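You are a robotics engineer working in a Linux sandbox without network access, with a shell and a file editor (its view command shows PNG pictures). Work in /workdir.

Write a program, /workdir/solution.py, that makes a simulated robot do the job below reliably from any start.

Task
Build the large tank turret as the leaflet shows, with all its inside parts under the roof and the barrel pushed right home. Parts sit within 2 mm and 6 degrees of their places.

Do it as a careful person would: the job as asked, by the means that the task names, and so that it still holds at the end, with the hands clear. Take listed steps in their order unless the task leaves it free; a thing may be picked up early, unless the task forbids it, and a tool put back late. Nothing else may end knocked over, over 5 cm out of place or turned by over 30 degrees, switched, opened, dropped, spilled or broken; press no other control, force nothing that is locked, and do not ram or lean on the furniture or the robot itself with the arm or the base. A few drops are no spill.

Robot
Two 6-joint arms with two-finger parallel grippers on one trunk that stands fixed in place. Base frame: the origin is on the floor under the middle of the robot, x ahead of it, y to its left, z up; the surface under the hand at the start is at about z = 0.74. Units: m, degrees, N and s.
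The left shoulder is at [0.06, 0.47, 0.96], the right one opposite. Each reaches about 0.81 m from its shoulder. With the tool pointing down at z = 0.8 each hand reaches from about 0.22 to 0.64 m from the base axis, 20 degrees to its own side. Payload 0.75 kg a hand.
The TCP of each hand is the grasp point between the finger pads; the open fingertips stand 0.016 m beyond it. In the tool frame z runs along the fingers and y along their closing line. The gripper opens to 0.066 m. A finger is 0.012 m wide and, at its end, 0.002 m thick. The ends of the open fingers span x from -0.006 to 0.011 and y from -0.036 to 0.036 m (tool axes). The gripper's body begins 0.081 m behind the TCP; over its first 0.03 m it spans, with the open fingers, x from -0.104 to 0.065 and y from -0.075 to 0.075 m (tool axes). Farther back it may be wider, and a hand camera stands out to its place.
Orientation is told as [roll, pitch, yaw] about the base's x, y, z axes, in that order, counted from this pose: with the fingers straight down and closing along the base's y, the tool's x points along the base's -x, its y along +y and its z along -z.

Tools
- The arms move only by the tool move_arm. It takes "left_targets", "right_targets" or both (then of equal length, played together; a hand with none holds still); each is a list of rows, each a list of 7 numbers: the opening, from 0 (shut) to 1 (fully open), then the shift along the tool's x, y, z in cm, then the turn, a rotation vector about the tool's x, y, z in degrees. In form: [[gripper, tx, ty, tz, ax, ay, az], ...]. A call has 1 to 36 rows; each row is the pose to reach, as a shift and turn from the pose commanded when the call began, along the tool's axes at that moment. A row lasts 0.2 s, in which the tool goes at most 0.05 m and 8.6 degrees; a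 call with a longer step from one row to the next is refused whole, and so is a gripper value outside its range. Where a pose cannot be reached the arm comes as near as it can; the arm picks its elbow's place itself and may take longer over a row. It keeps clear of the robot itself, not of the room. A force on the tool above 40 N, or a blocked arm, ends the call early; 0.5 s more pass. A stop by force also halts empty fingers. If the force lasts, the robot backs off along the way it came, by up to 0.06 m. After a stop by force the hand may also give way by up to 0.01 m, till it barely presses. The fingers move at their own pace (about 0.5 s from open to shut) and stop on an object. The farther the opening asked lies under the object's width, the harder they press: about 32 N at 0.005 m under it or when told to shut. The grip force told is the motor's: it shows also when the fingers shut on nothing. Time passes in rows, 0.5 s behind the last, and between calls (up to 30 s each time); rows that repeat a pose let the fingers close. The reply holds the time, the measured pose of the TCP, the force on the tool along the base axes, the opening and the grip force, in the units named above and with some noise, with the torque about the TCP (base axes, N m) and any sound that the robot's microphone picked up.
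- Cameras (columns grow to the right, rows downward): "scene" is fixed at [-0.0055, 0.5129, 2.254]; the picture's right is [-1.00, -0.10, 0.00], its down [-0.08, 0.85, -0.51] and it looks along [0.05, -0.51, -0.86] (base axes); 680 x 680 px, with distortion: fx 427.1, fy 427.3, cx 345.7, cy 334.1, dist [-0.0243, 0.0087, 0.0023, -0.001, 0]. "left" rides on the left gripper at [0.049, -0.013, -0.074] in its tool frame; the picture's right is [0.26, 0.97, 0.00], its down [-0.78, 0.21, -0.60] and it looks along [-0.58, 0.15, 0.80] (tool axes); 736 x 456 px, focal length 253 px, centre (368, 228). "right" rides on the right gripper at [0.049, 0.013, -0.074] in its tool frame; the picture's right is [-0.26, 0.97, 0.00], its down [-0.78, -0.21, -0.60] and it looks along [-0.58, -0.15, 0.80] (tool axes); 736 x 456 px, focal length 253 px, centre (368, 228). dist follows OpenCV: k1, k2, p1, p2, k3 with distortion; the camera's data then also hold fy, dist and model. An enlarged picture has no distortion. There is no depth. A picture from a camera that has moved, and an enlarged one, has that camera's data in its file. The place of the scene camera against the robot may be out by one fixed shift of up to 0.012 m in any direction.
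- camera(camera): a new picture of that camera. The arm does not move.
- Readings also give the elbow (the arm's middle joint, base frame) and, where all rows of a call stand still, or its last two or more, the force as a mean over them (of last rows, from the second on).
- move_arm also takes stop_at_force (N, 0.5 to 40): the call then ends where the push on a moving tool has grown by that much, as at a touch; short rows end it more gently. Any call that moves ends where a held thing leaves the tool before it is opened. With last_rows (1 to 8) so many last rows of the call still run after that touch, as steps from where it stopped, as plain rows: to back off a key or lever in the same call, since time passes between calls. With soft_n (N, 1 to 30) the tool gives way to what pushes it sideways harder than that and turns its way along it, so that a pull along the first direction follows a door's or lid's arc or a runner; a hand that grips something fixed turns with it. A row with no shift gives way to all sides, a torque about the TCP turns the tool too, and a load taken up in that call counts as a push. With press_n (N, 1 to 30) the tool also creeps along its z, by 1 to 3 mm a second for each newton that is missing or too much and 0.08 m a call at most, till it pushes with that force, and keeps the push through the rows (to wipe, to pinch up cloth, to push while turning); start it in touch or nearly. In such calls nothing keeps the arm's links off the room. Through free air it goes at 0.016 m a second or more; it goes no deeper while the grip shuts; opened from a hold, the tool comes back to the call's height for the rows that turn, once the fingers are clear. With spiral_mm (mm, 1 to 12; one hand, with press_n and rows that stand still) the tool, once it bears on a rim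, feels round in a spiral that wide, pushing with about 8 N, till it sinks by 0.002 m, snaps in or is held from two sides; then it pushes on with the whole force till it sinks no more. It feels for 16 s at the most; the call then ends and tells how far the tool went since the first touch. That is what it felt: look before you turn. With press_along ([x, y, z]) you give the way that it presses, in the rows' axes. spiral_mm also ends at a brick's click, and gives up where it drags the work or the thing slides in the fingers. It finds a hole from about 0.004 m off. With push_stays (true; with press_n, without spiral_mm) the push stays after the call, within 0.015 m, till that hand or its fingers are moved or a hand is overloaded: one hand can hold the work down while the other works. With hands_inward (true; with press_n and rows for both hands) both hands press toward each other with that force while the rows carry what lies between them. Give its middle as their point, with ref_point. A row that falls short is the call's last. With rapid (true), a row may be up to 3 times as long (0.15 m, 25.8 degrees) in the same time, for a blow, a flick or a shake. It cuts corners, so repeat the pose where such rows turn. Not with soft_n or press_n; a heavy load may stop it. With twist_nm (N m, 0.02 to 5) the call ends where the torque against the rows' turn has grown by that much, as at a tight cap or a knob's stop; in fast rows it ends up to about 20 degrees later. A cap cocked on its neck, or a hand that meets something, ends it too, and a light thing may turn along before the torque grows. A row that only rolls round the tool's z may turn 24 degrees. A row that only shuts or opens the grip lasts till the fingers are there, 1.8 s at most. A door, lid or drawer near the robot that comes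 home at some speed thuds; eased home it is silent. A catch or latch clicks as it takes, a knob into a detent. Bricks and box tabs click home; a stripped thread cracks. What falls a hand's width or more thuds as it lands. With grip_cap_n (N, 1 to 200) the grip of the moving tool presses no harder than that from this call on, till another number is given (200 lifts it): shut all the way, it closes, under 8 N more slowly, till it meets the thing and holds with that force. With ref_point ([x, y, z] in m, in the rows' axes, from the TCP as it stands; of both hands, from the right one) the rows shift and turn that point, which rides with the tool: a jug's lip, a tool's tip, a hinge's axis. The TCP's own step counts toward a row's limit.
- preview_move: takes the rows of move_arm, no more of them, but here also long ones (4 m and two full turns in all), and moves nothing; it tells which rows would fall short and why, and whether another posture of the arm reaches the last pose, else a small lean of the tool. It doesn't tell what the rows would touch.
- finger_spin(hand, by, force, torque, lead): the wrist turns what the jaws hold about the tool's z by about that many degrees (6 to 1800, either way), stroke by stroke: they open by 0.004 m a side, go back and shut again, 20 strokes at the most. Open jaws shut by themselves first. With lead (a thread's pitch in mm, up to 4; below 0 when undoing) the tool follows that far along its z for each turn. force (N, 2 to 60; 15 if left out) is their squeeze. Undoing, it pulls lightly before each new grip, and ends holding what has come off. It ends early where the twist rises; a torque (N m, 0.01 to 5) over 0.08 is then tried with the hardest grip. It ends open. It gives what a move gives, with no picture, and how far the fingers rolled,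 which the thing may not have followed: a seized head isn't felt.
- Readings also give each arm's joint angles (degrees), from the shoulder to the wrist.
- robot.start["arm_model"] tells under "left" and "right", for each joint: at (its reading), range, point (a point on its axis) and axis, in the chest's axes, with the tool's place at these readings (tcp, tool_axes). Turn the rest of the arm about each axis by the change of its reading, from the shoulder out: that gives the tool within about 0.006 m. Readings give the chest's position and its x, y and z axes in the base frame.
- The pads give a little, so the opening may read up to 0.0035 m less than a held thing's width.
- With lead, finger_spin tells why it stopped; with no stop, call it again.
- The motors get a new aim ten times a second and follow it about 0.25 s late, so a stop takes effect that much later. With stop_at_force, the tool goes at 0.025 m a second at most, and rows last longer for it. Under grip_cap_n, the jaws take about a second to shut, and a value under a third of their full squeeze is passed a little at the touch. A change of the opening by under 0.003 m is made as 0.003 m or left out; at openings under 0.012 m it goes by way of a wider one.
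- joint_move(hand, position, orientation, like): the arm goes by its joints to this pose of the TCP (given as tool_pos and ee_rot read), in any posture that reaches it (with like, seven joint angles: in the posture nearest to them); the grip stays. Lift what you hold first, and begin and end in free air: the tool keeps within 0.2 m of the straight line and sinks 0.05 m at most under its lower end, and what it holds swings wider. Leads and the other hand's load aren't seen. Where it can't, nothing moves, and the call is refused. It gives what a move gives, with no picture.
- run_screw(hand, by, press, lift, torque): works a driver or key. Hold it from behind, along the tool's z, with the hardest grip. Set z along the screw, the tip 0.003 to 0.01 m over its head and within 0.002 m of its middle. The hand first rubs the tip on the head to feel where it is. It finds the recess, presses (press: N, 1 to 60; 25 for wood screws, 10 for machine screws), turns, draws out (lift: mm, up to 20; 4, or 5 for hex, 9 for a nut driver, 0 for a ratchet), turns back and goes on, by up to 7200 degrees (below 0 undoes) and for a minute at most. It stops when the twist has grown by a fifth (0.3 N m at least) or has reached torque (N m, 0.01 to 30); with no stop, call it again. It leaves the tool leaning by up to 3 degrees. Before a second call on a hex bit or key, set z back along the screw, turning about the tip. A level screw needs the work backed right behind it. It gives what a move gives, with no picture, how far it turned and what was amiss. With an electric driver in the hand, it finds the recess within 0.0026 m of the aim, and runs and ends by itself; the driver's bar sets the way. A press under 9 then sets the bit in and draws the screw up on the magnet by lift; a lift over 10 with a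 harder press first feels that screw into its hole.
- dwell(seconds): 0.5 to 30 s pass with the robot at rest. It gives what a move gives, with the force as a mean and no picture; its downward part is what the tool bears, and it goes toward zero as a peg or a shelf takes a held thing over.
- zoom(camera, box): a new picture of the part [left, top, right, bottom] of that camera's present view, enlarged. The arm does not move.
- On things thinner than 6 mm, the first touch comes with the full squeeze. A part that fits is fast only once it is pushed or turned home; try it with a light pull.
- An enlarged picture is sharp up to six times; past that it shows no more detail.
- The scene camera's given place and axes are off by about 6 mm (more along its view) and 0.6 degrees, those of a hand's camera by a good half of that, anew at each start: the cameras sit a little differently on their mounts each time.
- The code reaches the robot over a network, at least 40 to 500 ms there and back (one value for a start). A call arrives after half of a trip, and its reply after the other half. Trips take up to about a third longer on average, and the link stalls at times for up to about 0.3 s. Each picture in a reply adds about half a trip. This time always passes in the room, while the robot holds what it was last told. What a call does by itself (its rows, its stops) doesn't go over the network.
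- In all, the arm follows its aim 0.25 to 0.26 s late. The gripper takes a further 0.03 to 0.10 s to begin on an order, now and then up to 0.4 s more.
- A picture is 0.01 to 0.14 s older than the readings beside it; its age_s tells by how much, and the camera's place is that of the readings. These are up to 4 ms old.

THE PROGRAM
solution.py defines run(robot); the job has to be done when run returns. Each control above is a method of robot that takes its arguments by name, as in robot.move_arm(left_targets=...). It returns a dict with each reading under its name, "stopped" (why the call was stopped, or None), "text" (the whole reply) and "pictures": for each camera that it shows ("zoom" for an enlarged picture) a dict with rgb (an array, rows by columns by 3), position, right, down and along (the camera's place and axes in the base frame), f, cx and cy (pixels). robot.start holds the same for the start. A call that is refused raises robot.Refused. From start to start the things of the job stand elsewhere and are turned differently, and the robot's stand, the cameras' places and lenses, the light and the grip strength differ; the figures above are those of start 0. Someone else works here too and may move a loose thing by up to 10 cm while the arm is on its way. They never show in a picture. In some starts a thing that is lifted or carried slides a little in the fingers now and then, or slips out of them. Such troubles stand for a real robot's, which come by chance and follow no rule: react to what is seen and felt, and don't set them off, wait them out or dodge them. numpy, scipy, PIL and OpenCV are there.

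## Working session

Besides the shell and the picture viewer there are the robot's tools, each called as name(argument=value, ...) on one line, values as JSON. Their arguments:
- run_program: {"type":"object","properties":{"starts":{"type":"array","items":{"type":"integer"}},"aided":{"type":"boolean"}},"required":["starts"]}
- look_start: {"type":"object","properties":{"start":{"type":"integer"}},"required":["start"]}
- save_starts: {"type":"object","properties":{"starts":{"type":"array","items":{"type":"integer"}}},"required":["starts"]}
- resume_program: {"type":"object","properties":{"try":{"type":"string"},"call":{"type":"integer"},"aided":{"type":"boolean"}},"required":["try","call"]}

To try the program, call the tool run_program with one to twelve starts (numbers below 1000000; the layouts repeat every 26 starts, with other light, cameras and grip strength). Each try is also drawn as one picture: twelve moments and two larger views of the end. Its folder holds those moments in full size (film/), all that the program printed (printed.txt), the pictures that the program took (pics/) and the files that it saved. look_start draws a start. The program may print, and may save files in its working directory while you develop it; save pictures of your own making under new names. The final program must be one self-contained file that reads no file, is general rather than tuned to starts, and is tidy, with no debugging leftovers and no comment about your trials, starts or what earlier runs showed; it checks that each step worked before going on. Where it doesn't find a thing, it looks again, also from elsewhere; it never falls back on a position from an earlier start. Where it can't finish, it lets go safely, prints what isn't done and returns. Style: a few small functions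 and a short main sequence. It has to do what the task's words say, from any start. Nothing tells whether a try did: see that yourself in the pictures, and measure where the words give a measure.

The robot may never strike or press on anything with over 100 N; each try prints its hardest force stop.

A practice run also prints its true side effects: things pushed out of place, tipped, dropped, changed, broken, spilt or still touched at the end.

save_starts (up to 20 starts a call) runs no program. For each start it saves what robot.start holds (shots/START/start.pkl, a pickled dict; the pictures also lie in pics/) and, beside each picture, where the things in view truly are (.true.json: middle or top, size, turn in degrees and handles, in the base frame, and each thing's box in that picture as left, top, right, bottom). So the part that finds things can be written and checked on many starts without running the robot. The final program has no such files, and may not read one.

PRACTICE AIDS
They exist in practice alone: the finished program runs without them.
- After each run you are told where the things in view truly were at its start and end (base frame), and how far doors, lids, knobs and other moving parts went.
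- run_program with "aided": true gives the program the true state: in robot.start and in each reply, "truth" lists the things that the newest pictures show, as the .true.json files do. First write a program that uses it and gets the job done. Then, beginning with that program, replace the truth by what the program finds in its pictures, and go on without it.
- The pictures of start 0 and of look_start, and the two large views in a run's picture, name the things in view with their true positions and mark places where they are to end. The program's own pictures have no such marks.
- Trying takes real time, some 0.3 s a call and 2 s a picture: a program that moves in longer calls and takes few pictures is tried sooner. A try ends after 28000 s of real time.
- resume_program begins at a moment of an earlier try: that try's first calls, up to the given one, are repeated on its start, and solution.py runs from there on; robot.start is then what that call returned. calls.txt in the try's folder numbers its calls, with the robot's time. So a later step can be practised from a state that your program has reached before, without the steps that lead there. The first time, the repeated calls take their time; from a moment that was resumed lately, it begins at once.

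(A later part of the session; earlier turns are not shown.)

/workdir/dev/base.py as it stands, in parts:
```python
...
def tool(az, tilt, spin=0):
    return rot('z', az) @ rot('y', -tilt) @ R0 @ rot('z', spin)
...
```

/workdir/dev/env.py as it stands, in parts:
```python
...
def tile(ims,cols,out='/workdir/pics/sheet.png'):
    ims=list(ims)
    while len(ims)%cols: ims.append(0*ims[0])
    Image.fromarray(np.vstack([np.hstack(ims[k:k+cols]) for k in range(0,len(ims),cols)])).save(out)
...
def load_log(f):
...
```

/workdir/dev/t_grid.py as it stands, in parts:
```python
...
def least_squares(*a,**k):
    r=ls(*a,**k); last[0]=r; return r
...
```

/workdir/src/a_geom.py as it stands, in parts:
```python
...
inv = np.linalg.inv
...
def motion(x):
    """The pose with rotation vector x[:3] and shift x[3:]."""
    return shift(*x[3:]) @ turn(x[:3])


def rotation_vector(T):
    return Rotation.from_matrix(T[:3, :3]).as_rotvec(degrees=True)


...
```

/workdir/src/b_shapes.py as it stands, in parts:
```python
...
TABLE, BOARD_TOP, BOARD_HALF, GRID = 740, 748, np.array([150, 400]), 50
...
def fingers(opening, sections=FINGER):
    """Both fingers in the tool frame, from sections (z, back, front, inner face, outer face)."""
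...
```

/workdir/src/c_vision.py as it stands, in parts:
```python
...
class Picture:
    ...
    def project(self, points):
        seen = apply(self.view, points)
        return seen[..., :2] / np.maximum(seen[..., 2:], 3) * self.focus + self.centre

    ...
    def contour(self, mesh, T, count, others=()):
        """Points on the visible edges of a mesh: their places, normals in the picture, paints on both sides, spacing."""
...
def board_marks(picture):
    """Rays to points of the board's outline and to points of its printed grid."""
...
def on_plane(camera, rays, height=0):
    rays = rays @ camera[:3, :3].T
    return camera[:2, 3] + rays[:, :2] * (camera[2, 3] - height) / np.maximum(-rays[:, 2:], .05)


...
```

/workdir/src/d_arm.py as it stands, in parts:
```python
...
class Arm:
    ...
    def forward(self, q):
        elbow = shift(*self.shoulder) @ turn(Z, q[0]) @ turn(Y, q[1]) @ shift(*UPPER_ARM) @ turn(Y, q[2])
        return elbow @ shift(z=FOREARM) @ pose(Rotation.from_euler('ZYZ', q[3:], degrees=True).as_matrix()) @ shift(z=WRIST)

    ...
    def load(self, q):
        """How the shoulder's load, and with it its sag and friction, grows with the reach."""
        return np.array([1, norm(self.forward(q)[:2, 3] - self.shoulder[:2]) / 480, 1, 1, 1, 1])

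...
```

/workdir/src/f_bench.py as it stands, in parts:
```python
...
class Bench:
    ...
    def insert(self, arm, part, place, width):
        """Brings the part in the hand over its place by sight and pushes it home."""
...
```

```bash
cd /workdir && cat src/e_scene.py src/e_scene2.py src/f_bench.py
```

```text
# ---------------------------------------------------------------- finding the parts

CELL = 2
PLAN = lattice(600, CELL).reshape(601, 601, 3)[160:450]  # points of the board's plane, in the board's frame
RESTING, LEANING = np.array([.4, .4, 30, 30, 30, .4]), np.array([10, 10, 30, 30, 30, 4])


def stamp(mesh, T, size):
    """The outline of a mesh from above, as a square picture round its middle."""
    image = np.zeros((2 * size + 1,) * 2, 'u1')
    corners = apply(T, mesh.corners) - apply(T, mesh.middle)
    return cv2.fillConvexPoly(image, cv2.convexHull(np.round(corners[:, 1::-1] / CELL + size).astype('i4')), 1)


class Chart:
    """The heights of some placed meshes and of the table under them, by the square millimetre."""

    def __init__(self, table, things):
        self.heights = {0: np.full((900, 1500), table, 'f4')}
        faces = np.concatenate([apply(T, mesh.faces) for mesh, T in things])
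        for face in faces[np.argsort(faces[..., 2].max(1))]:
            cv2.fillConvexPoly(self.heights[0], np.stack(self.cells(face)[::-1], 1), face[:, 2].max())

    @staticmethod
    def cells(points):
        return np.clip(points[..., 0] + .5, 0, 899).astype('i4'), np.clip(points[..., 1] + 750.5, 0, 1499).astype('i4')

    def under(self, points, margin=0):
        """The greatest height within a margin of each point; with a margin below zero, the least."""
        if margin not in self.heights:
            disc = cv2.getStructuringElement(cv2.MORPH_ELLIPSE, (2 * abs(margin) + 1,) * 2)
            self.heights[margin] = (cv2.dilate if margin > 0 else cv2.erode)(self.heights[0], disc)
        return self.heights[margin][self.cells(points)]

    def lift(self, points, margin=0):
        """How far a body of points has to rise to stand on what is under it."""
        return (self.under(points, margin) - points[..., 2]).max(-1)


class Scene:
    """The board and what is known of the parts that are not yet built in."""

    def __init__(self, board, parts):
        self.board, self.parts = board, list(parts)
        self.ground = self.chart(*parts)

    def chart(self, *without, more=()):
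        things = [(part.mesh, part.pose) for part in self.known() if part not in without]
        return Chart(self.board[2, 3] + TABLE - BOARD_TOP, [(BOARD, self.board), *things, *more])

    def grounded(self, part, T):
        """The pose raised or lowered till the part touches the board or the table."""
        return shift(z=self.ground.lift(apply(T, part.points), -2)) @ T

    def lying(self, part, spot, attitude):
        return self.grounded(part, shift(*spot[:2]) @ attitude @ shift(*-part.mesh.middle))

    def slope(self, spot, reach):
        """The axis about which a thing would tip off the board's edge here, or None if the edge is out of reach."""
        place = apply(inv(self.board), spot)[:2]
        beyond = np.abs(place) - BOARD_HALF
        if abs(beyond.max()) < reach:
            return np.cross(Z, self.board[:3, beyond.argmax()] * np.sign(place[beyond.argmax()]))

    def likeliest(self, part, pictures, tried):
        """The spot and heading at which a part's colours and outline best stand out, and by how much."""
        points = apply(self.board, PLAN + [0, 0, 12])
        shown, weight = 0, 1e-3
        for picture in pictures:
            colours, uv = picture.colours(1), picture.project(points)
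            maps = np.dstack([np.max([likeness(colours, paint) for paint in paints], 0) for paints in (part.colours, [WOOD, BLUE])])
            for x0, x1, y0, y1, z in FITTINGS:
                picture.cover(box(x0, x1, y0, y1, 0, z, WOOD, self.board)[0].reshape(-1, 3), 0, maps, (0, 1))
            for other in self.known():
                picture.cover(apply(other.pose, other.mesh.corners), 3, maps, (0, 1))
            steep = (sample(picture.clear, uv) * unit(picture.camera[:3, 3] - points)[..., 2] ** 6)[..., None]
            shown, weight = shown + steep * sample(maps, uv), weight + steep
        own, ground = np.moveaxis(shown / weight, 2, 0).astype('f4')
        size, best = int(part.mesh.radius / CELL) + 8, []
        own *= cv2.morphologyEx(ground, cv2.MORPH_CLOSE, np.ones((size + 20,) * 2))  # leaves out mats, leaflet and floor
        allowed = np.min([norm(points[..., :2] - spot[:2], axis=-1) for spot in tried + [np.zeros(2)]], 0) > 20
        for heading in np.arange(0, 180, 500 / part.mesh.radius):
            inner = stamp(part.mesh, turn(Z, heading) @ part.rests[0], size)
            outer = cv2.dilate(inner, np.ones((13, 13))) - cv2.dilate(inner, np.ones((5, 5)))
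            scores = cv2.filter2D(own, -1, inner / inner.sum() - outer / outer.sum()) * allowed
            best.append((scores.max(), heading, scores.argmax()))
        score, heading, cell = max(best)
        return points.reshape(-1, 3)[cell], heading, score

    def known(self):
        return [part for part in self.parts if part.pose is not None]

    def refit(self, part, T, pictures, reaches=(5, 2.5, 1.5)):
        """Fits a loose part to pictures, standing as it can on the board, on the table or on the edge between them."""
        others = [(p.mesh, p.pose) for p in self.near(T, part)]
        on_edge = np.ptp(self.ground.under(apply(T, part.points), -2)) > 0
        for stage in (reaches[:2], reaches[1:]):
            T, score = fit(part.mesh, self.grounded(part, T), pictures, LEANING if on_edge else RESTING, stage, others, 300)
        return T, score

    def near(self, T, part):
        middle = apply(T, part.mesh.middle)
        return [p for p in self.known() if p is not part
                and norm(apply(p.pose, p.mesh.middle) - middle) < p.mesh.radius + part.mesh.radius + 20]

    def identify(self, part, pictures, spot, heading):
        """The pose near a spot in which a part fits the pictures best, and its score. The first picture is the close one."""
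        axis, found = self.slope(spot, part.mesh.radius), []
        large = part.mesh.radius > 60
        tips = [np.eye(4)] + ([] if axis is None or large else [turn(axis, 15), turn(axis, 30)])
        for rest, tip in itertools.product(part.rests, tips):
            headings = np.arange(0, 360 / (part.turns if abs(rest[2, 2]) > .999 else 1), 15)
            for a in heading + np.r_[-6:7:2, 174:187:2] if large else headings:
                T = self.lying(part, spot, tip @ turn(Z, a) @ rest)
                found.append(slide(part.mesh, T, pictures[0], lattice(16 + part.mesh.radius / 8, 2), 1.5))
        found.sort(key=lambda pair: -pair[1])
        return max((self.refit(part, T, pictures) for T, _ in found[:6]), key=lambda pair: pair[1])


# ---------------------------------------------------------------- planning

MOVE_COST, SLACK, ROBOT_FRONT = 4, 5, 250
SPOTS = lattice(380, 10)[np.abs(lattice(380, 10)[:, 0] + 15) < 115]  # where things may be set down, in the board's frame


def awkwardness(arm, part, poses, chart):
    """What each grip costs an arm at each of some poses of a part; infinite where it cannot be had."""
    tools = (poses[:, None] @ part.grips).reshape(-1, 4, 4)
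    costs, usable = np.full(len(tools), np.inf), np.flatnonzero(tools[:, 2, 2] < -.55)
    if len(usable):
        spare = np.minimum(arm.spare(tools[usable]), arm.spare(shift(z=50) @ tools[usable]))
        usable, spare = usable[spare > 3], spare[spare > 3]
        grip = usable % len(part.grips)
        points = apply_each(tools[usable].astype('f4'), hand_points(part.widths + SLACK).astype('f4')[grip])
        costs[usable] = part.costs[grip] + 5 * (1 + tools[usable, 2, 2]) + 12 / spare
        for margin, penalty in ((0, np.inf), (2, 1.5), (5, .5)):
            costs[usable] += np.where(chart.lift(points, margin) > -margin / 2 - .5, penalty, 0)
    return costs.reshape(len(poses), len(part.grips))


def stopovers(scene, arms, part, chart):
    """Poses in which a part could lie free on the board: near each arm, and between them."""
    spots, poses = apply(scene.board, SPOTS), []
    far = np.array([norm(spots[:, :2] - arm.shoulder[:2], axis=1) for arm in arms])
    for rest in part.rests[:2]:
        for heading in np.arange(0, 360 / (part.turns if rest[2, 2] > .999 else 1), 22.5):
            T = turn(Z, heading) @ rest @ shift(*-part.mesh.middle)
            T = shift(z=-apply(T, part.points)[:, 2].min()) @ T
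            points = spots[:, None] + apply(T, part.points)
            free = (chart.under(points, 6) < spots[0, 2] + 1).all(1) & (chart.lift(points) > -1)
            free &= (chart.under(points, -8) > spots[0, 2] - 1).mean(1) > .85
            crowded = sum(35 * (chart.under(points, margin).max(1) > spots[0, 2] + 11) for margin in (14, 28))
            for distance in (*np.abs(far - 440), far.max(0)) if free.any() else ():
                poses.append(shift(*spots[np.where(free, distance + crowded, np.inf).argmin()]) @ T)
    return np.array(poses).reshape(-1, 4, 4)


def first_move(start, stops, goals):
    """Of the cheapest way to a goal, the first grip and the index of the pose to go to among stops and goals.

    Each argument holds the costs of all grips, a row for each pose."""
    costs = np.r_[stops, 1.5 * goals]
    to_go = np.r_[np.full(len(stops), np.inf), np.zeros(len(goals))]
    for _ in range(3):
        to_go = np.minimum(to_go, ((to_go[:, None] + costs).min(0) + costs).min(1) + MOVE_COST)
    totals = start + to_go[:, None] + costs
    index, grip = np.unravel_index(totals.argmin(), totals.shape)
    return grip, index, totals.min()


def plan(scene, arms, part, goals, fitters, reserved=()):
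    """The arm, the grip and the pose for a part's next move, and whether that pose is one of the goals.

    With no goals, any upright pose clear of what is reserved will do."""
    chart = scene.chart(part)

    def costs(poses, able=arms):
        return np.hstack([awkwardness(arm, part, poses, chart) + (0 if arm in able else np.inf) for arm in arms])

    stops = stopovers(scene, arms, part, scene.chart(part, more=reserved))
    if goals is None:
        goals = stops[np.abs(stops[:, 2, :3] @ part.rests[0][2, :3]) > .99]
    start, ends = costs(part.pose[None]), costs(goals, fitters)
    if (start + ends).min() < MOVE_COST:
        stops = stops[:1]
    grip, index, total = first_move(start, costs(stops), ends)
    note('plan', part=part.name, total=total)
    if not np.isfinite(total):
        raise Trouble(f'there is no way to take the {part.name}')
    return arms[grip // len(part.grips)], grip % len(part.grips), np.r_[stops, goals][index], index >= len(stops)


def in_the_way(scene, site):
    """The loose parts that lie where the turret is to stand."""
    chart = Chart(0, [(SITE, site)])
    return [part for part in scene.known() if part.name != 'shell' and chart.under(apply(part.pose, part.points)).max() > 0]


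def choose_site(scene, arms):
    """A pose for the shell where the left hand reaches all of it from above and the right hand can push the barrel in."""
    sites = np.array([scene.board @ shift(*spot) @ turn(Z, heading) for spot in SPOTS[SPOTS[:, 0] > -110] for heading in range(-130, -59, 10)])
    costs = sum(np.maximum(norm(apply_each(sites, np.array([[x, 0, 0]]))[:, 0, :2] - arm.shoulder[:2], axis=1) - easy, 0) ** 2 / 400
                for arm, x, easy in ((arms[0], 115, 500), (arms[0], 0, 480), (arms[1], 170, 560)))
    costs[sites[:, 0, 3] + 370 * sites[:, 0, 0] < ROBOT_FRONT] = np.inf
    sites, costs = sites[np.argsort(costs)[:3000]], np.sort(costs)[:3000]
    turret = SHELL.joined(BARREL, shift(126.5, 0, 25.5) @ ALONG_X).points(10)
    costs[scene.ground.lift(apply_each(sites, turret), 4) > .5] = np.inf
    for part in scene.known()[1:]:
        costs += 6 * (Chart(0, [(part.mesh, part.pose)]).under(apply_each(sites, SITE.points(10) * [1, 1, 0]), 5).max(1) > 0)
    note('site', cost=costs.min())
    return sites[costs.argmin()]


# ---------------------------------------------------------------- the work

# Poses of the left hand (mirrored for the right) that show the table: x, y, z, heading, lean, roll. The first is the parking pose.
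SURVEY = [(260, 380, 970, 0, 0, 0), (400, 340, 970, 0, 12, 0), (480, 300, 970, -10, 26, 0), (460, 100, 970, 0, 25, 0),
          (290, 110, 970, -10, 0, 0), (400, 130, 900, -90, 5, -15), (400, 260, 900, 70, 0, 15)]
SEARCH_ORDER = ['roof', 'shell', 'barrel', 'cupola', 'wide hatch', 'mantlet', 'small hatch', 'breech', 'seat', 'rack', 'radio']
HELD, SLID = np.array([.2, .2, .3, .3, .3, .2]), np.array([9, 9, 9, 4, 4, 4])


def survey_poses(arm):
    return [hand(x, y * arm.sign, z, heading * arm.sign, lean, roll * arm.sign) for x, y, z, heading, lean, roll in SURVEY]


def level(T):
    return shift(*T[:3, 3]) @ turn(Z, np.degrees(np.arctan2(T[1, 0], T[0, 0])))


def backed(T, distance):
    """A tool pose drawn back upward, without sweeping the fingers sideways."""
    return shift(*distance * unit(Z - T[2, 1] * T[:3, 1])) @ T


class Bench:
    """Both arms at work in the scene."""

    def __init__(self, robot):
        self.arms, self.parts = [Arm(robot, side) for side in ('left', 'right')], kit()
        self.turret, self.reserved = self.parts[0], []
        self.busy = self.scene = self.held = None

    def use(self, arm):
        """Parks the arm that was last at work, unless it is this one."""
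        if self.busy not in (arm, None):
            self.fly(self.busy, survey_poses(self.busy)[0])
        self.busy = arm
        return arm

    def fly(self, arm, T, part=None):
        """Takes a hand, and the part in it, over all that is known to stand on the way."""
        if self.scene is None:
            return self.use(arm).travel(T)
        chart, points = self.scene.chart(part), hand_points(arm.grip)
        if part:
            points = np.r_[points, apply(self.held, part.points)]

        def lifts(way):
            swept = apply_each(way, points)
            return np.maximum(chart.lift(swept, 14) + 15, self.scene.board[2, 3] + 45 - swept[..., 2].min(1))

        self.use(arm).travel(T, lifts)

    def survey(self):
        pictures = []
        for arm in self.arms:
            for T in survey_poses(arm):
                self.fly(arm, T)
                pictures.append(arm.look())
        return pictures

    def begin(self):
        for arm in self.arms:
            arm.jump(survey_poses(arm)[0])
        pictures = self.survey()
        self.scene = Scene(calibrate(self.arms, pictures), self.parts)
        self.search(pictures)

    def close_look(self, point, size):
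        arm = min(self.arms, key=lambda a: norm(point - a.shoulder) - 30 * (a is self.busy))
        self.fly(arm, arm.viewpoint(point))
        return arm.look(point, size)

    def search(self, pictures):
        """Finds the parts whose place is not known: picks likely spots in the pictures and looks at each from near."""
        for part in sorted(self.scene.parts, key=lambda p: SEARCH_ORDER.index(p.name)):
            tried = []
            while part.pose is None and len(tried) < 4:
                spot, heading, _ = self.scene.likeliest(part, pictures, tried)
                views = [self.close_look(spot, part.mesh.radius + 25)] + pictures
                rivals = {p.name: p for p in self.scene.parts if p.pose is None and abs(p.mesh.radius - part.mesh.radius) < 20
                          and (GREEN in p.colours) == (GREEN in part.colours)}
                (T, score), best = max(((self.scene.identify(p, views, spot, heading), p) for p in rivals.values()), key=lambda found: found[0][1])
                note('search', part=part.name, spot=spot, heading=heading, best=best.name, T=T, score=score)
                if score > .24:
                    best.pose = T
                else:
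                    tried.append(spot)

    def pick(self, arm, part, k):
        """Looks at a part from just above, and takes it with its grip number k."""
        grip, width = part.grips[k], part.widths[k]
        arm.set_grip(FULL_OPEN)
        self.fly(arm, backed(part.pose @ grip, 45))
        middle = apply(part.pose, part.mesh.middle)
        picture = arm.look(middle, part.mesh.radius + 15)
        T, score = self.scene.refit(part, part.pose, [picture])
        note('pick', part=part.name, was=part.pose, T=T, score=score, grip=grip)
        if score < .2:
            part.pose = None
            raise Trouble(f'the {part.name} is no longer where it was')
        part.pose, chart = T, self.scene.chart(part)
        openings = width + np.arange(16, SLACK - 1, -1)
        free = chart.lift(apply(T @ grip, hand_points(openings)), 2) < 0
        arm.set_grip(openings[np.argmax(free | (openings == openings[-1]))])
        for distance in (14, 0):
            arm.glide(backed(T @ grip, distance), 6, learn=distance > 0)
            arm.settle(backed(T @ grip, distance), 1)
        arm.set_grip(0)
        miss = inv(T @ grip) @ arm.tool
        self.held = inv(grip @ motion(np.r_[rotation_vector(miss) * Y, miss[:3, 3] * (X + Z)]))
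        note('gripped', opening=arm.opening, width=width, miss=miss, held=self.held)
        if not -4.5 < arm.opening - width < 2:
            raise Trouble(f'the fingers did not close on the {part.name}')

    def sight(self, arm, part, turret=None):
        """Takes a picture to see how a part sits in the hand, and where the turret stands."""
        picture, others = arm.look(), []
        if turret:
            self.watch(picture, [(part.mesh, picture.tool @ self.held)])
            others = [(turret.mesh, turret.pose)]
        (T, score), (slid, better) = (fit(part.mesh, picture.tool @ self.held, [picture], freedom, reaches, others)
                                      for freedom, reaches in ((HELD, (2.5, 1.5, 1)), (SLID, (7, 4, 2, 1))))
        if better > 1.2 * score:
            T, score = slid, better
        note('sight', part=part.name, was=picture.tool @ self.held, T=T, score=score, opening=arm.opening)
        if score < .1:
            raise Trouble(f'the {part.name} has slipped')
        self.held = inv(picture.tool) @ T

    def watch(self, picture, others):
        turret = self.turret
        start = self.scene.grounded(turret, level(turret.pose))
        T, score = fit(turret.mesh, start, [picture], [.3, .3, 2, 3, 3, .7], (5, 2.5, 1.2), others, 1200)
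        note('watch', was=turret.pose, T=T, score=score)
        turret.pose = T

    def release(self, arm, part, width):
        part.pose, self.held = arm.tool @ self.held, None
        arm.set_grip(width + SLACK + 1)
        arm.glide(backed(arm.tool, 12), 3, learn=False)
        arm.glide(backed(arm.tool, 35))

    def put_down(self, arm, part, T, width):
        self.fly(arm, shift(z=12) @ T @ inv(self.held), part)
        self.sight(arm, part)
        arm.glide(shift(z=4) @ T @ inv(self.held), 4)
        arm.settle(shift(z=4) @ T @ inv(self.held), 1)
        arm.work_in(T @ inv(self.held), -Z)
        self.release(arm, part, width)

    def insert(self, arm, part, place, width):
        """Brings the part in the hand over its place by sight and pushes it home."""
        def aim(back):
            return self.turret.pose @ place @ shift(z=back) @ inv(self.held)

        high = part.sink + 12 if part.name == 'barrel' else max(part.sink + 12, 60 - place[2, 3])
        self.fly(arm, aim(high), part)
        self.sight(arm, part, self.turret)
        arm.settle(aim(high), 1)
        for _ in range(6):
            arm.glide(aim(part.sink + 3), 5)
            self.sight(arm, part, self.turret)
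            way = -(self.turret.pose @ place)[:3, 2]
            arm.settle(aim(part.sink + 2), .6, apply(self.held, -Z * part.sink * (part.name == 'barrel')), way)
            short = arm.work_in(aim(0), way, min(2, 70 / part.mesh.radius))
            note('insert', part=part.name, short=short)
            if short < 1.5:
                return self.release(arm, part, width)
        raise Trouble(f'the {part.name} does not go in')

    def check(self, arm, part, place):
        arm.set_grip(FULL_OPEN)
        picture = arm.look()
        self.watch(picture, [(part.mesh, self.turret.pose @ place)])
        T, score = fit(part.mesh, self.turret.pose @ place, [picture], [3, 3, 3, 1, 1, 1], (4, 2, 1.2), [(self.turret.mesh, self.turret.pose)])
        note('check', part=part.name, was=self.turret.pose @ place, T=T, score=score)

    def carry(self, part, goals):
        """Moves a part to one of some poses, by as many moves as it takes."""
        done = False
        while not done:
            arm, k, T, done = plan(self.scene, self.arms, part, goals, self.arms, self.reserved)
            self.pick(arm, part, k)
            self.put_down(arm, part, T, part.widths[k])

    def build_in(self, part):
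        while True:
            fitters = self.arms[1:] if part.name == 'barrel' else self.arms[:1]
            arm, k, T, done = plan(self.scene, self.arms, part, self.turret.pose @ part.places, fitters, self.reserved)
            place = inv(self.turret.pose) @ T
            self.pick(arm, part, k)
            if done:
                break
            self.put_down(arm, part, T, part.widths[k])
        self.insert(arm, part, place, part.widths[k])
        self.check(arm, part, place)
        self.turret.mesh = self.turret.mesh.joined(part.mesh, place)
        self.scene.parts.remove(part)

    def recover(self):
        """Lets go, lifts the hand away and finds what is lost."""
        arm = self.busy
        arm.set_grip(arm.opening + SLACK if self.held is not None or arm.grip == 0 else arm.grip)
        self.held = None
        arm.glide(shift(z=max(880 - arm.tool[2, 3], 0)) @ arm.tool, learn=False)
        arm.jump(survey_poses(arm)[0])
        arm.set_grip(FULL_OPEN)
        self.search(self.survey())

    def set_up_shell(self):
        site = choose_site(self.scene, self.arms)
        self.reserved = [(SITE, site)]
        for part in in_the_way(self.scene, site):
            self.carry(part, None)
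        self.carry(self.turret, site[None])
```

```bash
cd /workdir && for f in dev/logger.py dev/x_build.py dev/mk.sh dev/resume.py dev/report.py dev/env.py dev/t_cam.py dev/view.py dev/t_plan.py; do echo "### $f"; cat $f; done
```

```text
### dev/logger.py


import pickle, time
np.set_printoptions(legacy='1.25', suppress=True, precision=1, linewidth=200)
LOG = []


def note(what, **k):
    LOG.append((what, copy.deepcopy(k)))


class Spy:
    "passes calls on, and keeps pictures, readings and truth"
    def __init__(s, robot): s.robot, s.start, s.Refused, s.calls = robot, robot.start, robot.Refused, 0
    def __getattr__(s, name):
        def call(**k):
            r = getattr(s.robot, name)(**k); s.calls += 1
            if 'truth' in r and r.get('pictures'): LOG.append(('truth', r['truth']))
            return r
        return call


_init = Picture.__init__
def _logged(self, arm, data):
    _init(self, arm, data); self.index = sum(e[0] == 'picture' for e in LOG)
    d = dict(data); d['rgb'] = cv2.imencode('.png', data['rgb'])[1]
    LOG.append(('picture', dict(side=arm.side, data=d, reply={k: v for k, v in arm.reply.items() if k not in ('pictures', 'truth', 'arm_model')}, call=getattr(arm.robot, 'calls', 0))))
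Picture.__init__ = _logged


def save(bench, robot):
    cal = bench.scene and (bench.scene.board, [(a.offsets, a.mount, a.balance, a.told_mount) for a in bench.arms])
    pickle.dump(dict(start=robot.start, log=LOG, cal=cal), open('log.pkl', 'wb'))


def checkpoint(bench, name):
    arms = [{k: v for k, v in vars(a).items() if k not in ('robot', 'reply')} for a in bench.arms]
    note('state', name=name, call=bench.arms[0].robot.calls, arms=arms, board=bench.scene.board, busy=bench.arms.index(bench.busy),
         poses=[p.pose for p in bench.parts], loose=[p in bench.scene.parts for p in bench.parts], site=bench.reserved[0][1] if bench.reserved else None)


_follow = Arm.follow
def _logged_follow(self, path, learn=True):
    before, sag, play = self.joints, self.sag.copy(), self.play.copy()
    _follow(self, path, learn)
    note('follow', side=self.side, before=before, aim=np.array(path[-1]), after=self.joints, sag=sag, play=play, n=len(path), learn=learn)
Arm.follow = _logged_follow
### dev/x_build.py


def run(robot):
    bench = restore(robot) if 'restore' in globals() else Bench(Spy(robot))
    try:
        if not bench.scene:
            bench.begin()
            bench.set_up_shell()
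        for part in bench.scene.parts[1:]:
            note('part', part=part.name, call=bench.arms[0].robot.calls); checkpoint(bench, part.name)
            try:
                bench.build_in(part)
            except Trouble as trouble:
                print(trouble)
                if part.pose is not None: raise
                bench.recover()
                bench.build_in(part)
    except Trouble as trouble:
        print(trouble)
    finally:
        save(bench, robot)
    print([p.name for p in bench.scene.parts], round(time.process_time()))
### dev/mk.sh
#!/bin/bash
# usage: mk.sh file... : concatenates into solution.py
cd /workdir; cat "$@" > solution.py; python3 -c "import ast;ast.parse(open('solution.py').read())" && wc -l solution.py
### dev/resume.py
"resume.py run name xfile : builds a solution that restores the state saved before part `name` (seat2 for the second seat)"
import sys,pickle,base64,glob,os
run,name,x=sys.argv[1:4]
L=pickle.load(open(f'/workdir/runs/{run}/log.pkl','rb'))
S=[k for w,k in L['log'] if w=='state' and k['name']==name.rstrip('2')][-1 if name.endswith('2') else 0]
code=f'''

import base64
STATE = pickle.loads(base64.b64decode({base64.b64encode(pickle.dumps(S))!r}))
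FIRST = pickle.loads(base64.b64decode({base64.b64encode(pickle.dumps({s:{k:v for k,v in d.items() if k!='rgb'} for s,d in L['start']['pictures'].items()}))!r}))


def restore(robot):
    robot.start = dict(robot.start, pictures={{s: dict(d, rgb=np.zeros((456, 736, 3), 'u1')) for s, d in FIRST.items()}})
    spy = Spy(robot); spy.calls = STATE['call']; bench = Bench(spy)
    for a, v in zip(bench.arms, STATE['arms']):
        vars(a).update(v)
    bench.scene = Scene(STATE['board'], bench.parts); bench.busy = bench.arms[STATE['busy']]
    if STATE['site'] is not None: bench.reserved = [(SITE, STATE['site'])]
    for p, T, loose in zip(bench.parts, STATE['poses'], STATE['loose']):
        p.pose = T
        if not loose:
            rel = inv(bench.turret.pose) @ T
            bench.turret.mesh = bench.turret.mesh.joined(p.mesh, min(p.places, key=lambda P: gap(P, rel))); bench.scene.parts.remove(p)
    return bench
'''
open('/tmp/restore.py','w').write(code)
os.system(f'/workdir/dev/mk.sh src/*.py dev/logger.py /tmp/restore.py dev/{x}.py'); print('call',S['call'])
### dev/report.py
"prints the notes of a run"
from env import *
def d(k,a='was',b='T',mesh=None):
    A,B=k[a],k[b]; m=mesh.middle if mesh else np.zeros(3)
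    return f"d{(apply(B,m)-apply(A,m)).round(1)} r{rotation_vector(B@inv(A)).round(1)} s{k['score']:.2f}"
K={p.name:p for p in kit()}
def report(f,only=None):
    L=pickle.load(open(f+'/log.pkl','rb')); i=-1; line=''; on=only is None
    for what,k in L['log']:
        if what=='picture': i+=1; continue
        if what in('truth','state','follow'): continue
        if what=='part' and only: on=k['part'] in only
        if not on: continue
        if what=='push': line+=f" {k['lag']:.1f}({norm(k['off'][:2]):.1f})"; continue
        if what=='wiggle': line+=f" w{k['lag']:.1f}"; continue
        if what=='nudge': line+=f" n{k['miss']:.1f}"; continue
        if line: print('    ',line); line=''
        if what in('pick','sight','check'): print(f"  {what} #{i} {k['part']}",d(k,mesh=K[k['part']].mesh),k.get('opening',''))
        elif what=='watch': print(f"  watch #{i}",d(k))
        elif what=='gripped': print(f"  gripped {k['opening']:.1f}/{k['width']} miss",k['miss'][:3,3].round(1),rotation_vector(k['miss']).round(1))
        elif what=='search':
            if k['score']<.3: print('  search',i,k['part'],k['best'],round(k['score'],2))
        else: print('  ' if what!='part' else '',what,{a:(b.round(1) if hasattr(b,'round') else b) for a,b in k.items()})
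if __name__=='__main__': report(sys.argv[1],sys.argv[2:] or None)
### dev/env.py
import sys,os,pickle,glob,time,json; sys.path.insert(0,'/workdir/dev')
for f in sorted(glob.glob('/workdir/src/*.py')): exec(compile(open(f).read(),f,'exec'))
from PIL import Image
from layouts import SHORT
np.set_printoptions(suppress=True,precision=2,linewidth=200)
class R_: pass
def load_survey(f):
    L=pickle.load(open(f,'rb')); r=R_(); r.start=L['start']; arms=[Arm(r,s) for s in ('left','right')]; pics=[]; T={}
    for s,reply,v in L['views']:
        a=arms[s=='right']; a.read(reply); pics.append(Picture(a,v['pictures'][s]))
        t=v['truth']
        for x in t['things'] if isinstance(t,dict) else t: T[SHORT.get(x['name'],x['name']),tuple(x['centre'])]=x
    return arms,pics,[(k[0],x) for k,x in T.items()]
def plan_view(p,B,xr=(260,-220),yr=(500,-500),res=1,z=0):
    P=np.stack([*np.meshgrid(np.arange(xr[0],xr[1],-res),np.arange(yr[0],yr[1],-res),indexing='ij')],-1); P=apply(B,np.dstack([P,0*P[...,0]+z]))
    uv=p.project(P); return sample(p.rgb,uv), sample(p.clear,uv)*unit(p.camera[:3,3]-P)[...,2]
def overlay(p,items,scale=1,crop=None,gamma=.7):
    im=cv2.resize((255*(p.rgb/255)**gamma).astype('u1'),None,fx=scale,fy=scale,interpolation=cv2.INTER_AREA if scale<1 else cv2.INTER_CUBIC)
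    for mesh,T,*o in items:
        P=p.contour(mesh,T,500,*o)[0]
        for u,v in (p.project(P)*scale).astype(int): im[v,u]=(255,0,255)
    return im
def tile(ims,cols,out='/workdir/pics/sheet.png'):
    ims=list(ims)
    while len(ims)%cols: ims.append(0*ims[0])
    Image.fromarray(np.vstack([np.hstack(ims[k:k+cols]) for k in range(0,len(ims),cols)])).save(out)
def calibrated(f):
    arms,pics,T=load_survey(f); B,cal=pickle.load(open('/workdir/dev/cal.pkl','rb'))[f]
    for a,c in zip(arms,cal): a.offsets,a.mount,a.balance=c
    for p in pics: p.locate()
    return arms,pics,T,B
NAME={'small':'small hatch','wide':'wide hatch'}
def truth_pose(part,x):
    "pose from the truth, for upright parts"
    R=turn(Z,x['yaw'])@(part.rests[0] if part.name=='barrel' or (part.name=='mantlet' and x['tilt']>8) else np.eye(4))
    return shift(*np.array(x['centre'])*1000)@R@shift(*-part.mesh.middle)
def load_log(f):
    "arms, pictures, notes, truths of a logged run"
    L=pickle.load(open(f if f.endswith('.pkl') else f+'/log.pkl','rb')); r=R_(); r.start=L['start']; arms=[Arm(r,s) for s in ('left','right')]
    B=None
    if L['cal']:
        B=L['cal'][0]
        for a,c in zip(arms,L['cal'][1]): a.offsets,a.mount,a.balance,a.told_mount=c
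    pics=[]; notes=[]; truth=None
    for what,k in L['log']:
        if what=='picture':
            a=arms[k['side']=='right']; a.read(k['reply']); d=dict(k['data']); d['rgb']=cv2.imdecode(d['rgb'],1); p=Picture(a,d); p.truth=truth; p.call=k['call']; pics.append(p)
            if 'mount' in k and len(pics)>14: a.offsets,a.mount=k['offsets'],k['mount']; p.locate()
        elif what=='truth': truth=[(NAME.get(SHORT.get(x['name']),SHORT.get(x['name'],x['name'])),x) for x in (k['things'] if isinstance(k,dict) else k)]
        else: notes.append((what,k,len(pics)-1))
    return arms,pics,notes,B
def all_truth(pics):
    T={}
    for p in pics:
        for n,x in p.truth or []:
            if 'centre' in x: T[n,tuple(x['centre'])]=x
    return [(k[0],x) for k,x in T.items()]
NOTES=[]
def note(what,**k): NOTES.append((what,k))
def truth_scene(n):
    "scene from the saved truth of a layout (tilts guessed)"
    from layouts import things
    r=R_(); r.start=pickle.load(open(f'/workdir/shots/{n}/start.pkl','rb')); arms=[Arm(r,s) for s in ('left','right')]
    T={}
    for cam in ('scene','left','right'):
        for x in json.load(open(f'/workdir/shots/{n}/pics/000_{cam}.true.json'))['things']:
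            if 'centre' in x: k=SHORT.get(x['name'],x['name']); T[NAME.get(k,k),tuple(x['centre'])]=x
    T=[(k[0],x) for k,x in T.items()]
    b=[x for k,x in T if k=='board'][0]; parts=kit(); S=Scene(shift(1000*b['centre'][0],1000*b['centre'][1],748)@turn(Z,b['yaw']+90),parts)
    for k,x in T:
        for p in parts:
            if p.name==k and p.pose is None:
                rest=p.rests[2 if x['tilt']>120 else 1 if x['tilt']>60 else 0]
                p.pose=S.lying(p,1000*np.array(x['centre']),turn(Z,x['yaw'])@rest); break
    return arms,S
### dev/t_cam.py
"camera pose from the board's marks against the predicted one, per picture"
from env import *
arms,pics,notes,B=load_log(sys.argv[1]); idx=list(map(int,sys.argv[2:])) or range(len(pics))
for i in idx:
    p=pics[i]
    if p.focus>260: continue
    rim,lines=board_marks(p)
    def misses(x,spread):
        cam=inv(B)@shift(*x[3:])@shift(*p.camera[:3,3])@turn(x[:3])@shift(*-p.camera[:3,3])@p.camera
        m=(np.abs(on_plane(cam,rim))-BOARD_HALF).max(1); off=(on_plane(cam,lines)+25)%50-25
        m=np.r_[m,off[np.arange(len(off)),np.abs(off).argmin(1)]]
        return np.r_[x/np.r_[[3]*3,[10]*3],.5*m/np.hypot(m,spread)]
    x=np.zeros(6)
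    for s in (8,4,2,1): r=least_squares(misses,x,args=(s,),max_nfev=20); x=r.x
    print(i,p.arm.side[0],(p.readings).round(),'z',p.tool[2,3].round(),'rot',x[:3].round(1),'shift',x[3:].round(1),len(rim),len(lines),round((np.abs(r.fun[6:])<.35).mean(),2))
### dev/view.py
"view.py run size index... : crops round the noted part, with the noted fits"
from env import *
K={p.name:p for p in kit()}
f=sys.argv[1]; half=float(sys.argv[2]); arms,pics,notes,B=load_log(f); ims=[]
def crop(p,items,centre,half,px=480):
    c=p.project(centre); r=half*p.scale(centre); s=px/(2*r); M=np.array([[s,0,px/2-s*(c[0]-.5)-.5],[0,s,px/2-s*(c[1]-.5)-.5]])
    im=cv2.warpAffine((255*(p.rgb/255)**.65).astype('u1'),M,(px,px),flags=cv2.INTER_CUBIC)
    for j,(mesh,T) in enumerate(items):
        P=p.contour(mesh,T,900 if mesh.radius>60 else 300,[o for k,o in enumerate(items) if k!=j])[0]
        for u,v in ((p.project(P)-c)*s+px/2):
            if 0<=u<px and 0<=v<px: cv2.circle(im,(int(u),int(v)),1,[(255,0,255),(255,255,0)][j%2],-1)
    return im
for i in map(int,sys.argv[3:]):
    items=[]; turret=SHELL; c=None
    for what,k,j in notes:
        if what=='check' and j<i: turret=turret.joined(K[k['part']].mesh,inv(last)@k['was'])
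        if what=='watch': last=k['T']
        if j!=i: continue
        if what=='watch': items.append((turret,k['T']))
        if what in('pick','sight','check','search'):
            m=K[k.get('best',k['part'])].mesh; items.insert(0,(m,k['T'])); c=apply(k['T'],m.middle*(0 if m is BARREL and what!='pick' else 1))
    if c is None: c=apply(pics[i].tool,np.array([0,0,30.]))
    ims.append(crop(pics[i],items,c,half)); cv2.putText(ims[-1],str(i),(5,20),0,.7,(255,0,0),2)
tile(ims,min(3,len(ims)))
### dev/t_plan.py
from env import *
def lean(T): return np.degrees(np.arccos(min(1,-T[2,2])))
def do(S,arms,p,goals,fitters,res):
    out=''
    for _ in range(5):
        try: arm,k,T,done=plan(S,arms,p,goals,fitters,res)
        except Trouble: return out+' FAIL!!!'
        out+=f" {arm.side[0].upper()}{lean(p.pose@p.grips[k]):.0f}>{lean(T@p.grips[k]):.0f}/w{p.widths[k]:.0f}" + (f"({NOTES[-1][1]['total']:.0f})" if NOTES[-1][1]['total']>7 and not out else '')
        p.pose=T
        if done: return out
    return out+' LOOP'
for n in map(int,sys.argv[1:]):
    t0=time.time(); arms,S=truth_scene(n); site=choose_site(S,arms); res=[(SITE,site)]
    print(n,'board',S.board[:2,3].round(),'site',site[:2,3].round(),round(np.degrees(np.arctan2(site[1,0],site[0,0]))),'cost',round(NOTES[-1][1]['cost'],1),end=' | ')
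    for p in in_the_way(S,site): print('clear',p.name+do(S,arms,p,None,arms,res),end='; ')
    shell=S.parts[0]; print('shell'+do(S,arms,shell,site[None],arms,()),end='; '); shell.pose=site
    for p in S.parts[1:]:
        if p.pose is None: p.pose=site@p.places[0]; print(p.name,'?',end='; ')
        else: print(p.name[:5]+do(S,arms,p,site@p.places,arms[1:] if p.name=='barrel' else arms[:1],res),end='; ')
        shell.mesh=shell.mesh.joined(p.mesh,p.places[0]); S.parts.remove(p)
    print(round(time.time()-t0),'s')
```

```bash
cd /workdir && python3 dev/t_cam.py runs/019_start2 0 1 2 3 4 5 6 7 8 9 10 11 12 13; python3 - <<'E'
import sys; sys.path.insert(0,'dev')
from env import *
for r in ['019_start2','026_start2','018_start2','016_start1','016_start5','017_start0']:
    L=pickle.load(open(f'runs/{r}/log.pkl','rb'))
    print(r)
    for c in L['cal'][1]:
        d=inv(c[3])@c[1]
        print('  off',c[0].round(2),'mount-told',rotation_vector(d).round(2),d[:3,3].round(1),'told',c[3][:3,3].round(1),rotation_vector(c[3]).round(2))
E
```

```text
0 l [-24. -24. 131.  -0.  73. -24.] z 971.0 rot [ 0.1 -0.7  0. ] shift [-4.3 -0.4 -2.1] 220 276 0.6
1 l [-24.  -3. 112.   6.  60. -26.] z 972.0 rot [ 0.  -0.7  0. ] shift [-3.9 -0.2 -1.5] 202 747 0.66
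2 l [-25.   5. 105.   9.  45. -20.] z 971.0 rot [ 0.2 -0.7  0.1] shift [-3.5 -0.9 -1.6] 241 345 0.52
3 l [-50.  27.  73.  21.  65. -56.] z 971.0 rot [ 0.2 -0.6  0.1] shift [-2.4 -1.3 -2.2] 309 736 0.66
4 l [-57.  15.  87.  -0.  78. -47.] z 972.0 rot [ 0.1 -0.5 -0. ] shift [-2.9 -0.5 -1. ] 342 485 0.58
5 l [-40.  35.  70. -13.  83.  53.] z 899.0 rot [ 0.  -0.2  0.1] shift [-0.9 -0.1  0.3] 451 1048 0.59
6 l [ -30.   23.   90.   -3.   81. -100.] z 900.0 rot [ 0.  -0.1  0.1] shift [-0.3 -0.5  0.6] 202 874 0.65
7 r [ 24. -24. 131.  -0.  73.  24.] z 975.0 rot [-0.5 -1.6  0.2] shift [-7.3  1.6  0.4] 212 170 0.55
8 r [ 23.  -4. 112.  -5.  60.  26.] z 978.0 rot [-0.9 -1.3  0. ] shift [-6.6  4.3  0. ] 329 773 0.59
9 r [ 25.   5. 105.  -9.  45.  20.] z 979.0 rot [-0.6 -1.6 -0.3] shift [-9.5  3.5 -2.4] 281 525 0.71
10 r [ 50.  27.  72. -20.  66.  56.] z 983.0 rot [-0.8 -1.3 -0.1] shift [-7.   4.4 -4.2] 393 623 0.66
11 r [57. 15. 87.  0. 77. 47.] z 976.0 rot [-0.7 -1.5 -0.1] shift [-6.7  5.1 -0.7] 515 597 0.51
12 r [ 40.  35.  71.  13.  83. -54.] z 901.0 rot [ 1.3 -0.4 -0.6] shift [-2.3 -4.5  0.1] 467 1450 0.7
13 r [ 31.  23.  90.   3.  82. 100.] z 906.0 rot [-0.9  0.6  0.2] shift [2.4 3.1 0.4] 191 787 0.66
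019_start2
  off [-0.81 -0.16  0.12  1.7  -0.17 -0.83] mount-told [-0.17 -0.06 -0.08] [-2.4  2.5 -3.8] told [ 49.2 -13.5 -74. ] [-31.15 -23.93  72.43]
  off [ 1.94 -0.35 -0.59 -5.92  1.37  1.29] mount-told [1.58 0.38 0.18] [-1.7  0.3  9.4] told [ 49.4  13.5 -74.2] [-25.7  -33.22 100.84]
026_start2
  off [-0.81 -0.16  0.12  1.7  -0.17 -0.83] mount-told [-0.17 -0.06 -0.08] [-2.4  2.5 -3.8] told [ 49.2 -13.5 -74. ] [-31.15 -23.93  72.43]
  off [ 1.94 -0.35 -0.59 -5.92  1.37  1.29] mount-told [1.58 0.38 0.18] [-1.7  0.3  9.4] told [ 49.4  13.5 -74.2] [-25.7  -33.22 100.84]
018_start2
  off [-0.87 -0.15  0.08  1.68 -0.12 -0.81] mount-told [-0.15 -0.07 -0.09] [-2.2  2.4 -3.8] told [ 49.2 -13.5 -74. ] [-31.15 -23.93  72.43]
  off [ 1.81 -0.72  0.02 -5.75  0.99  1.2 ] mount-told [1.43 0.39 0.18] [-1.6 -0.1  9.3] told [ 49.4  13.5 -74.2] [-25.7  -33.22 100.84]
016_start1Traceback (most recent call last):
  File "<stdin>", line 6, in <module>
KeyError: 'cal'
```

```bash
cd /workdir && cat > dev/t_cal2.py <<'E'
from env import *
import inspect
f=sys.argv[1]
arms,pics,notes,B=load_log(f); pics=pics[:14]
ims=[]
for a in arms:
    p=[q for q in pics if q.arm is a][3]
    im=cv2.resize((255*(p.rgb/255)**.6).astype('u1'),None,fx=3,fy=3,interpolation=cv2.INTER_CUBIC)
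    m=fingers(p.opening); q=copy.copy(p); q.clear=np.ones_like(p.clear)
    P=q.contour(m,p.tool,900)[0]
    for u,v in (p.project(P)*3).astype(int):
        if 0<=v<im.shape[0] and 0<=u<im.shape[1]: im[v,u]=(255,0,255)
    ims.append(im[600:,400:1800])
tile(ims,1)
E
python3 dev/t_cal2.py runs/019_start2
```

```text
(no output)
```

View /workdir/pics/sheet.png

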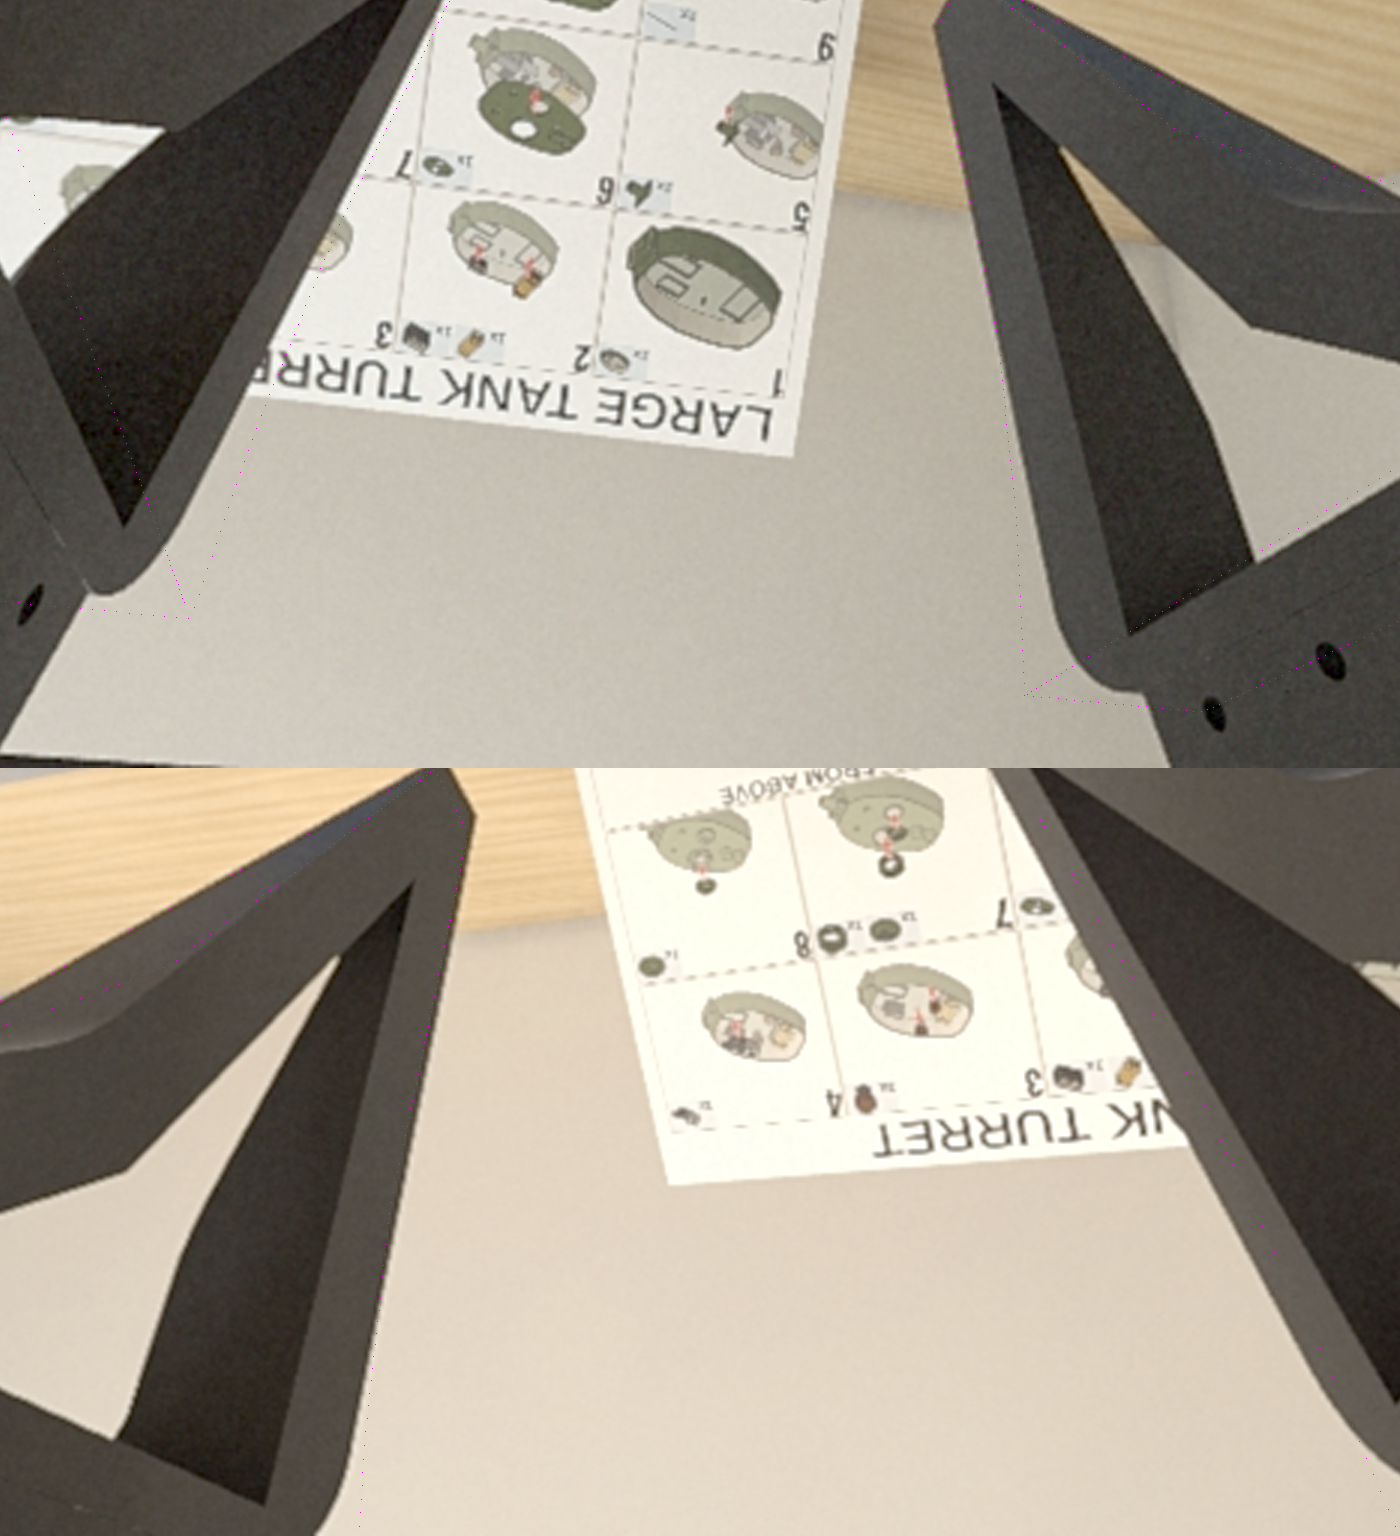

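```bash
cd /workdir && cat > dev/t_cal3.py <<'E'
from env import *
f=sys.argv[1]
arms,pics,notes,B=load_log(f); pics=pics[:14]
marks=[board_marks(p) for p in pics]
def solve(name,mt,mr,fs,n=30):
    doubt=np.r_[np.tile([3]*6+[mr]*3+[mt]*3+[fs],2),10,50,50,.5]
    def misses(x,spread):
        board=B@motion([0,0,*x[26:]]); out=[x/doubt]
        for p,(rim,lines) in zip(pics,marks):
            y=x[:26].reshape(2,13)[arms.index(p.arm)]; a=p.arm
            cam=inv(board)@a.forward(p.readings+a.offsets+y[:6])@motion(y[6:12])@a.mount
            k=np.array([1+y[12],1+y[12],1])
            m=(np.abs(on_plane(cam,rim*k))-BOARD_HALF).max(1); off=(on_plane(cam,lines*k)+25)%50-25
            m=np.r_[m[::4],off[np.arange(len(off)),np.abs(off).argmin(1)]]
            out.append(.5*m/np.hypot(m,spread))
        return np.concatenate(out)
    x=np.zeros(len(doubt)); c0=(misses(x,1.2)**2).sum()
    for s in (3,1.2): r=least_squares(misses,x,x_scale=doubt,args=(s,),max_nfev=n); x=r.x
    print(name,round(c0,1),'->',round(2*r.cost,1),r.nfev); print(x[:26].reshape(2,13).round(3),x[26:])
solve('same',.4,.4,1e-5)
solve('rot',.4,3,1e-5)
solve('all',8,3,1e-5)
solve('f',.4,3,.03)
E
python3 dev/t_cal3.py runs/019_start2
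```

```text
same 1226.4 -> 1198.8 14
[[ 0.09 -0.02  0.09 -0.03 -0.07  0.01 -0.06 -0.05  0.    0.16 -0.24 -0.05  0.  ]
 [ 0.03  0.18  0.02 -0.04 -0.21 -0.    0.25 -0.24 -0.    0.45  0.9  -1.65  0.  ]] [ 0.09  0.37  0.57 -0.3 ]
rot 1226.4 -> 1198.0 15
[[ 0.08 -0.02  0.09 -0.03 -0.07  0.   -0.06 -0.05  0.    0.17 -0.25 -0.05  0.  ]
 [ 0.03  0.17  0.04 -0.04 -0.23 -0.    0.26 -0.26 -0.    0.48  0.93 -1.67  0.  ]] [ 0.08  0.36  0.55 -0.3 ]
all 1226.4 -> 1054.6 17
[[ 0.14 -0.01  0.05  0.01 -0.03  0.   -0.05 -0.11  0.    0.29 -0.26 -0.41 -0.  ]
 [-0.07  0.51  0.43  0.08 -0.92 -0.07  0.79 -1.35 -0.07  2.44  2.88 -7.    0.  ]] [0.13 0.97 1.15 0.19]
f 1226.4 -> 1108.1 30
[[ 0.1  -0.02  0.05 -0.01 -0.03 -0.   -0.04 -0.07 -0.    0.11 -0.17 -0.04  0.  ]
 [ 0.1   0.44  0.06 -0.17 -0.42  0.04  0.56 -1.1   0.04 -0.06  1.09 -0.7   0.02]] [0.11 0.6  0.74 0.09]
```

```bash
cd /workdir && cat > dev/t_cal2.py <<'E'
from env import *
f=sys.argv[1]
arms,pics,notes,B=load_log(f); pics=pics[:14]
a=arms[1]; own=[q for q in pics if q.arm is a]; p=own[3]
rgb=np.sort([q.rgb for q in own],0)[-2]
im=cv2.resize((255*(rgb/255)**.6).astype('u1'),None,fx=3,fy=3,interpolation=cv2.INTER_CUBIC)
m=fingers(p.opening); q=copy.copy(p); q.clear=np.ones_like(p.clear); print(p.opening)
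for T,c in ((p.tool,(255,0,255)),(p.tool@inv(motion([.79,-1.35,-.07,2.44,2.88,-7])),(0,255,0))):
    P=q.contour(m,T,500)[0]
    for u,v in (p.project(P)*3).astype(int):
        cv2.circle(im,(int(u),int(v)),1,c,-1)
tile([im[400:1300,400:2000]],1)
E
python3 dev/t_cal2.py runs/019_start2
```

```text
65.9
```

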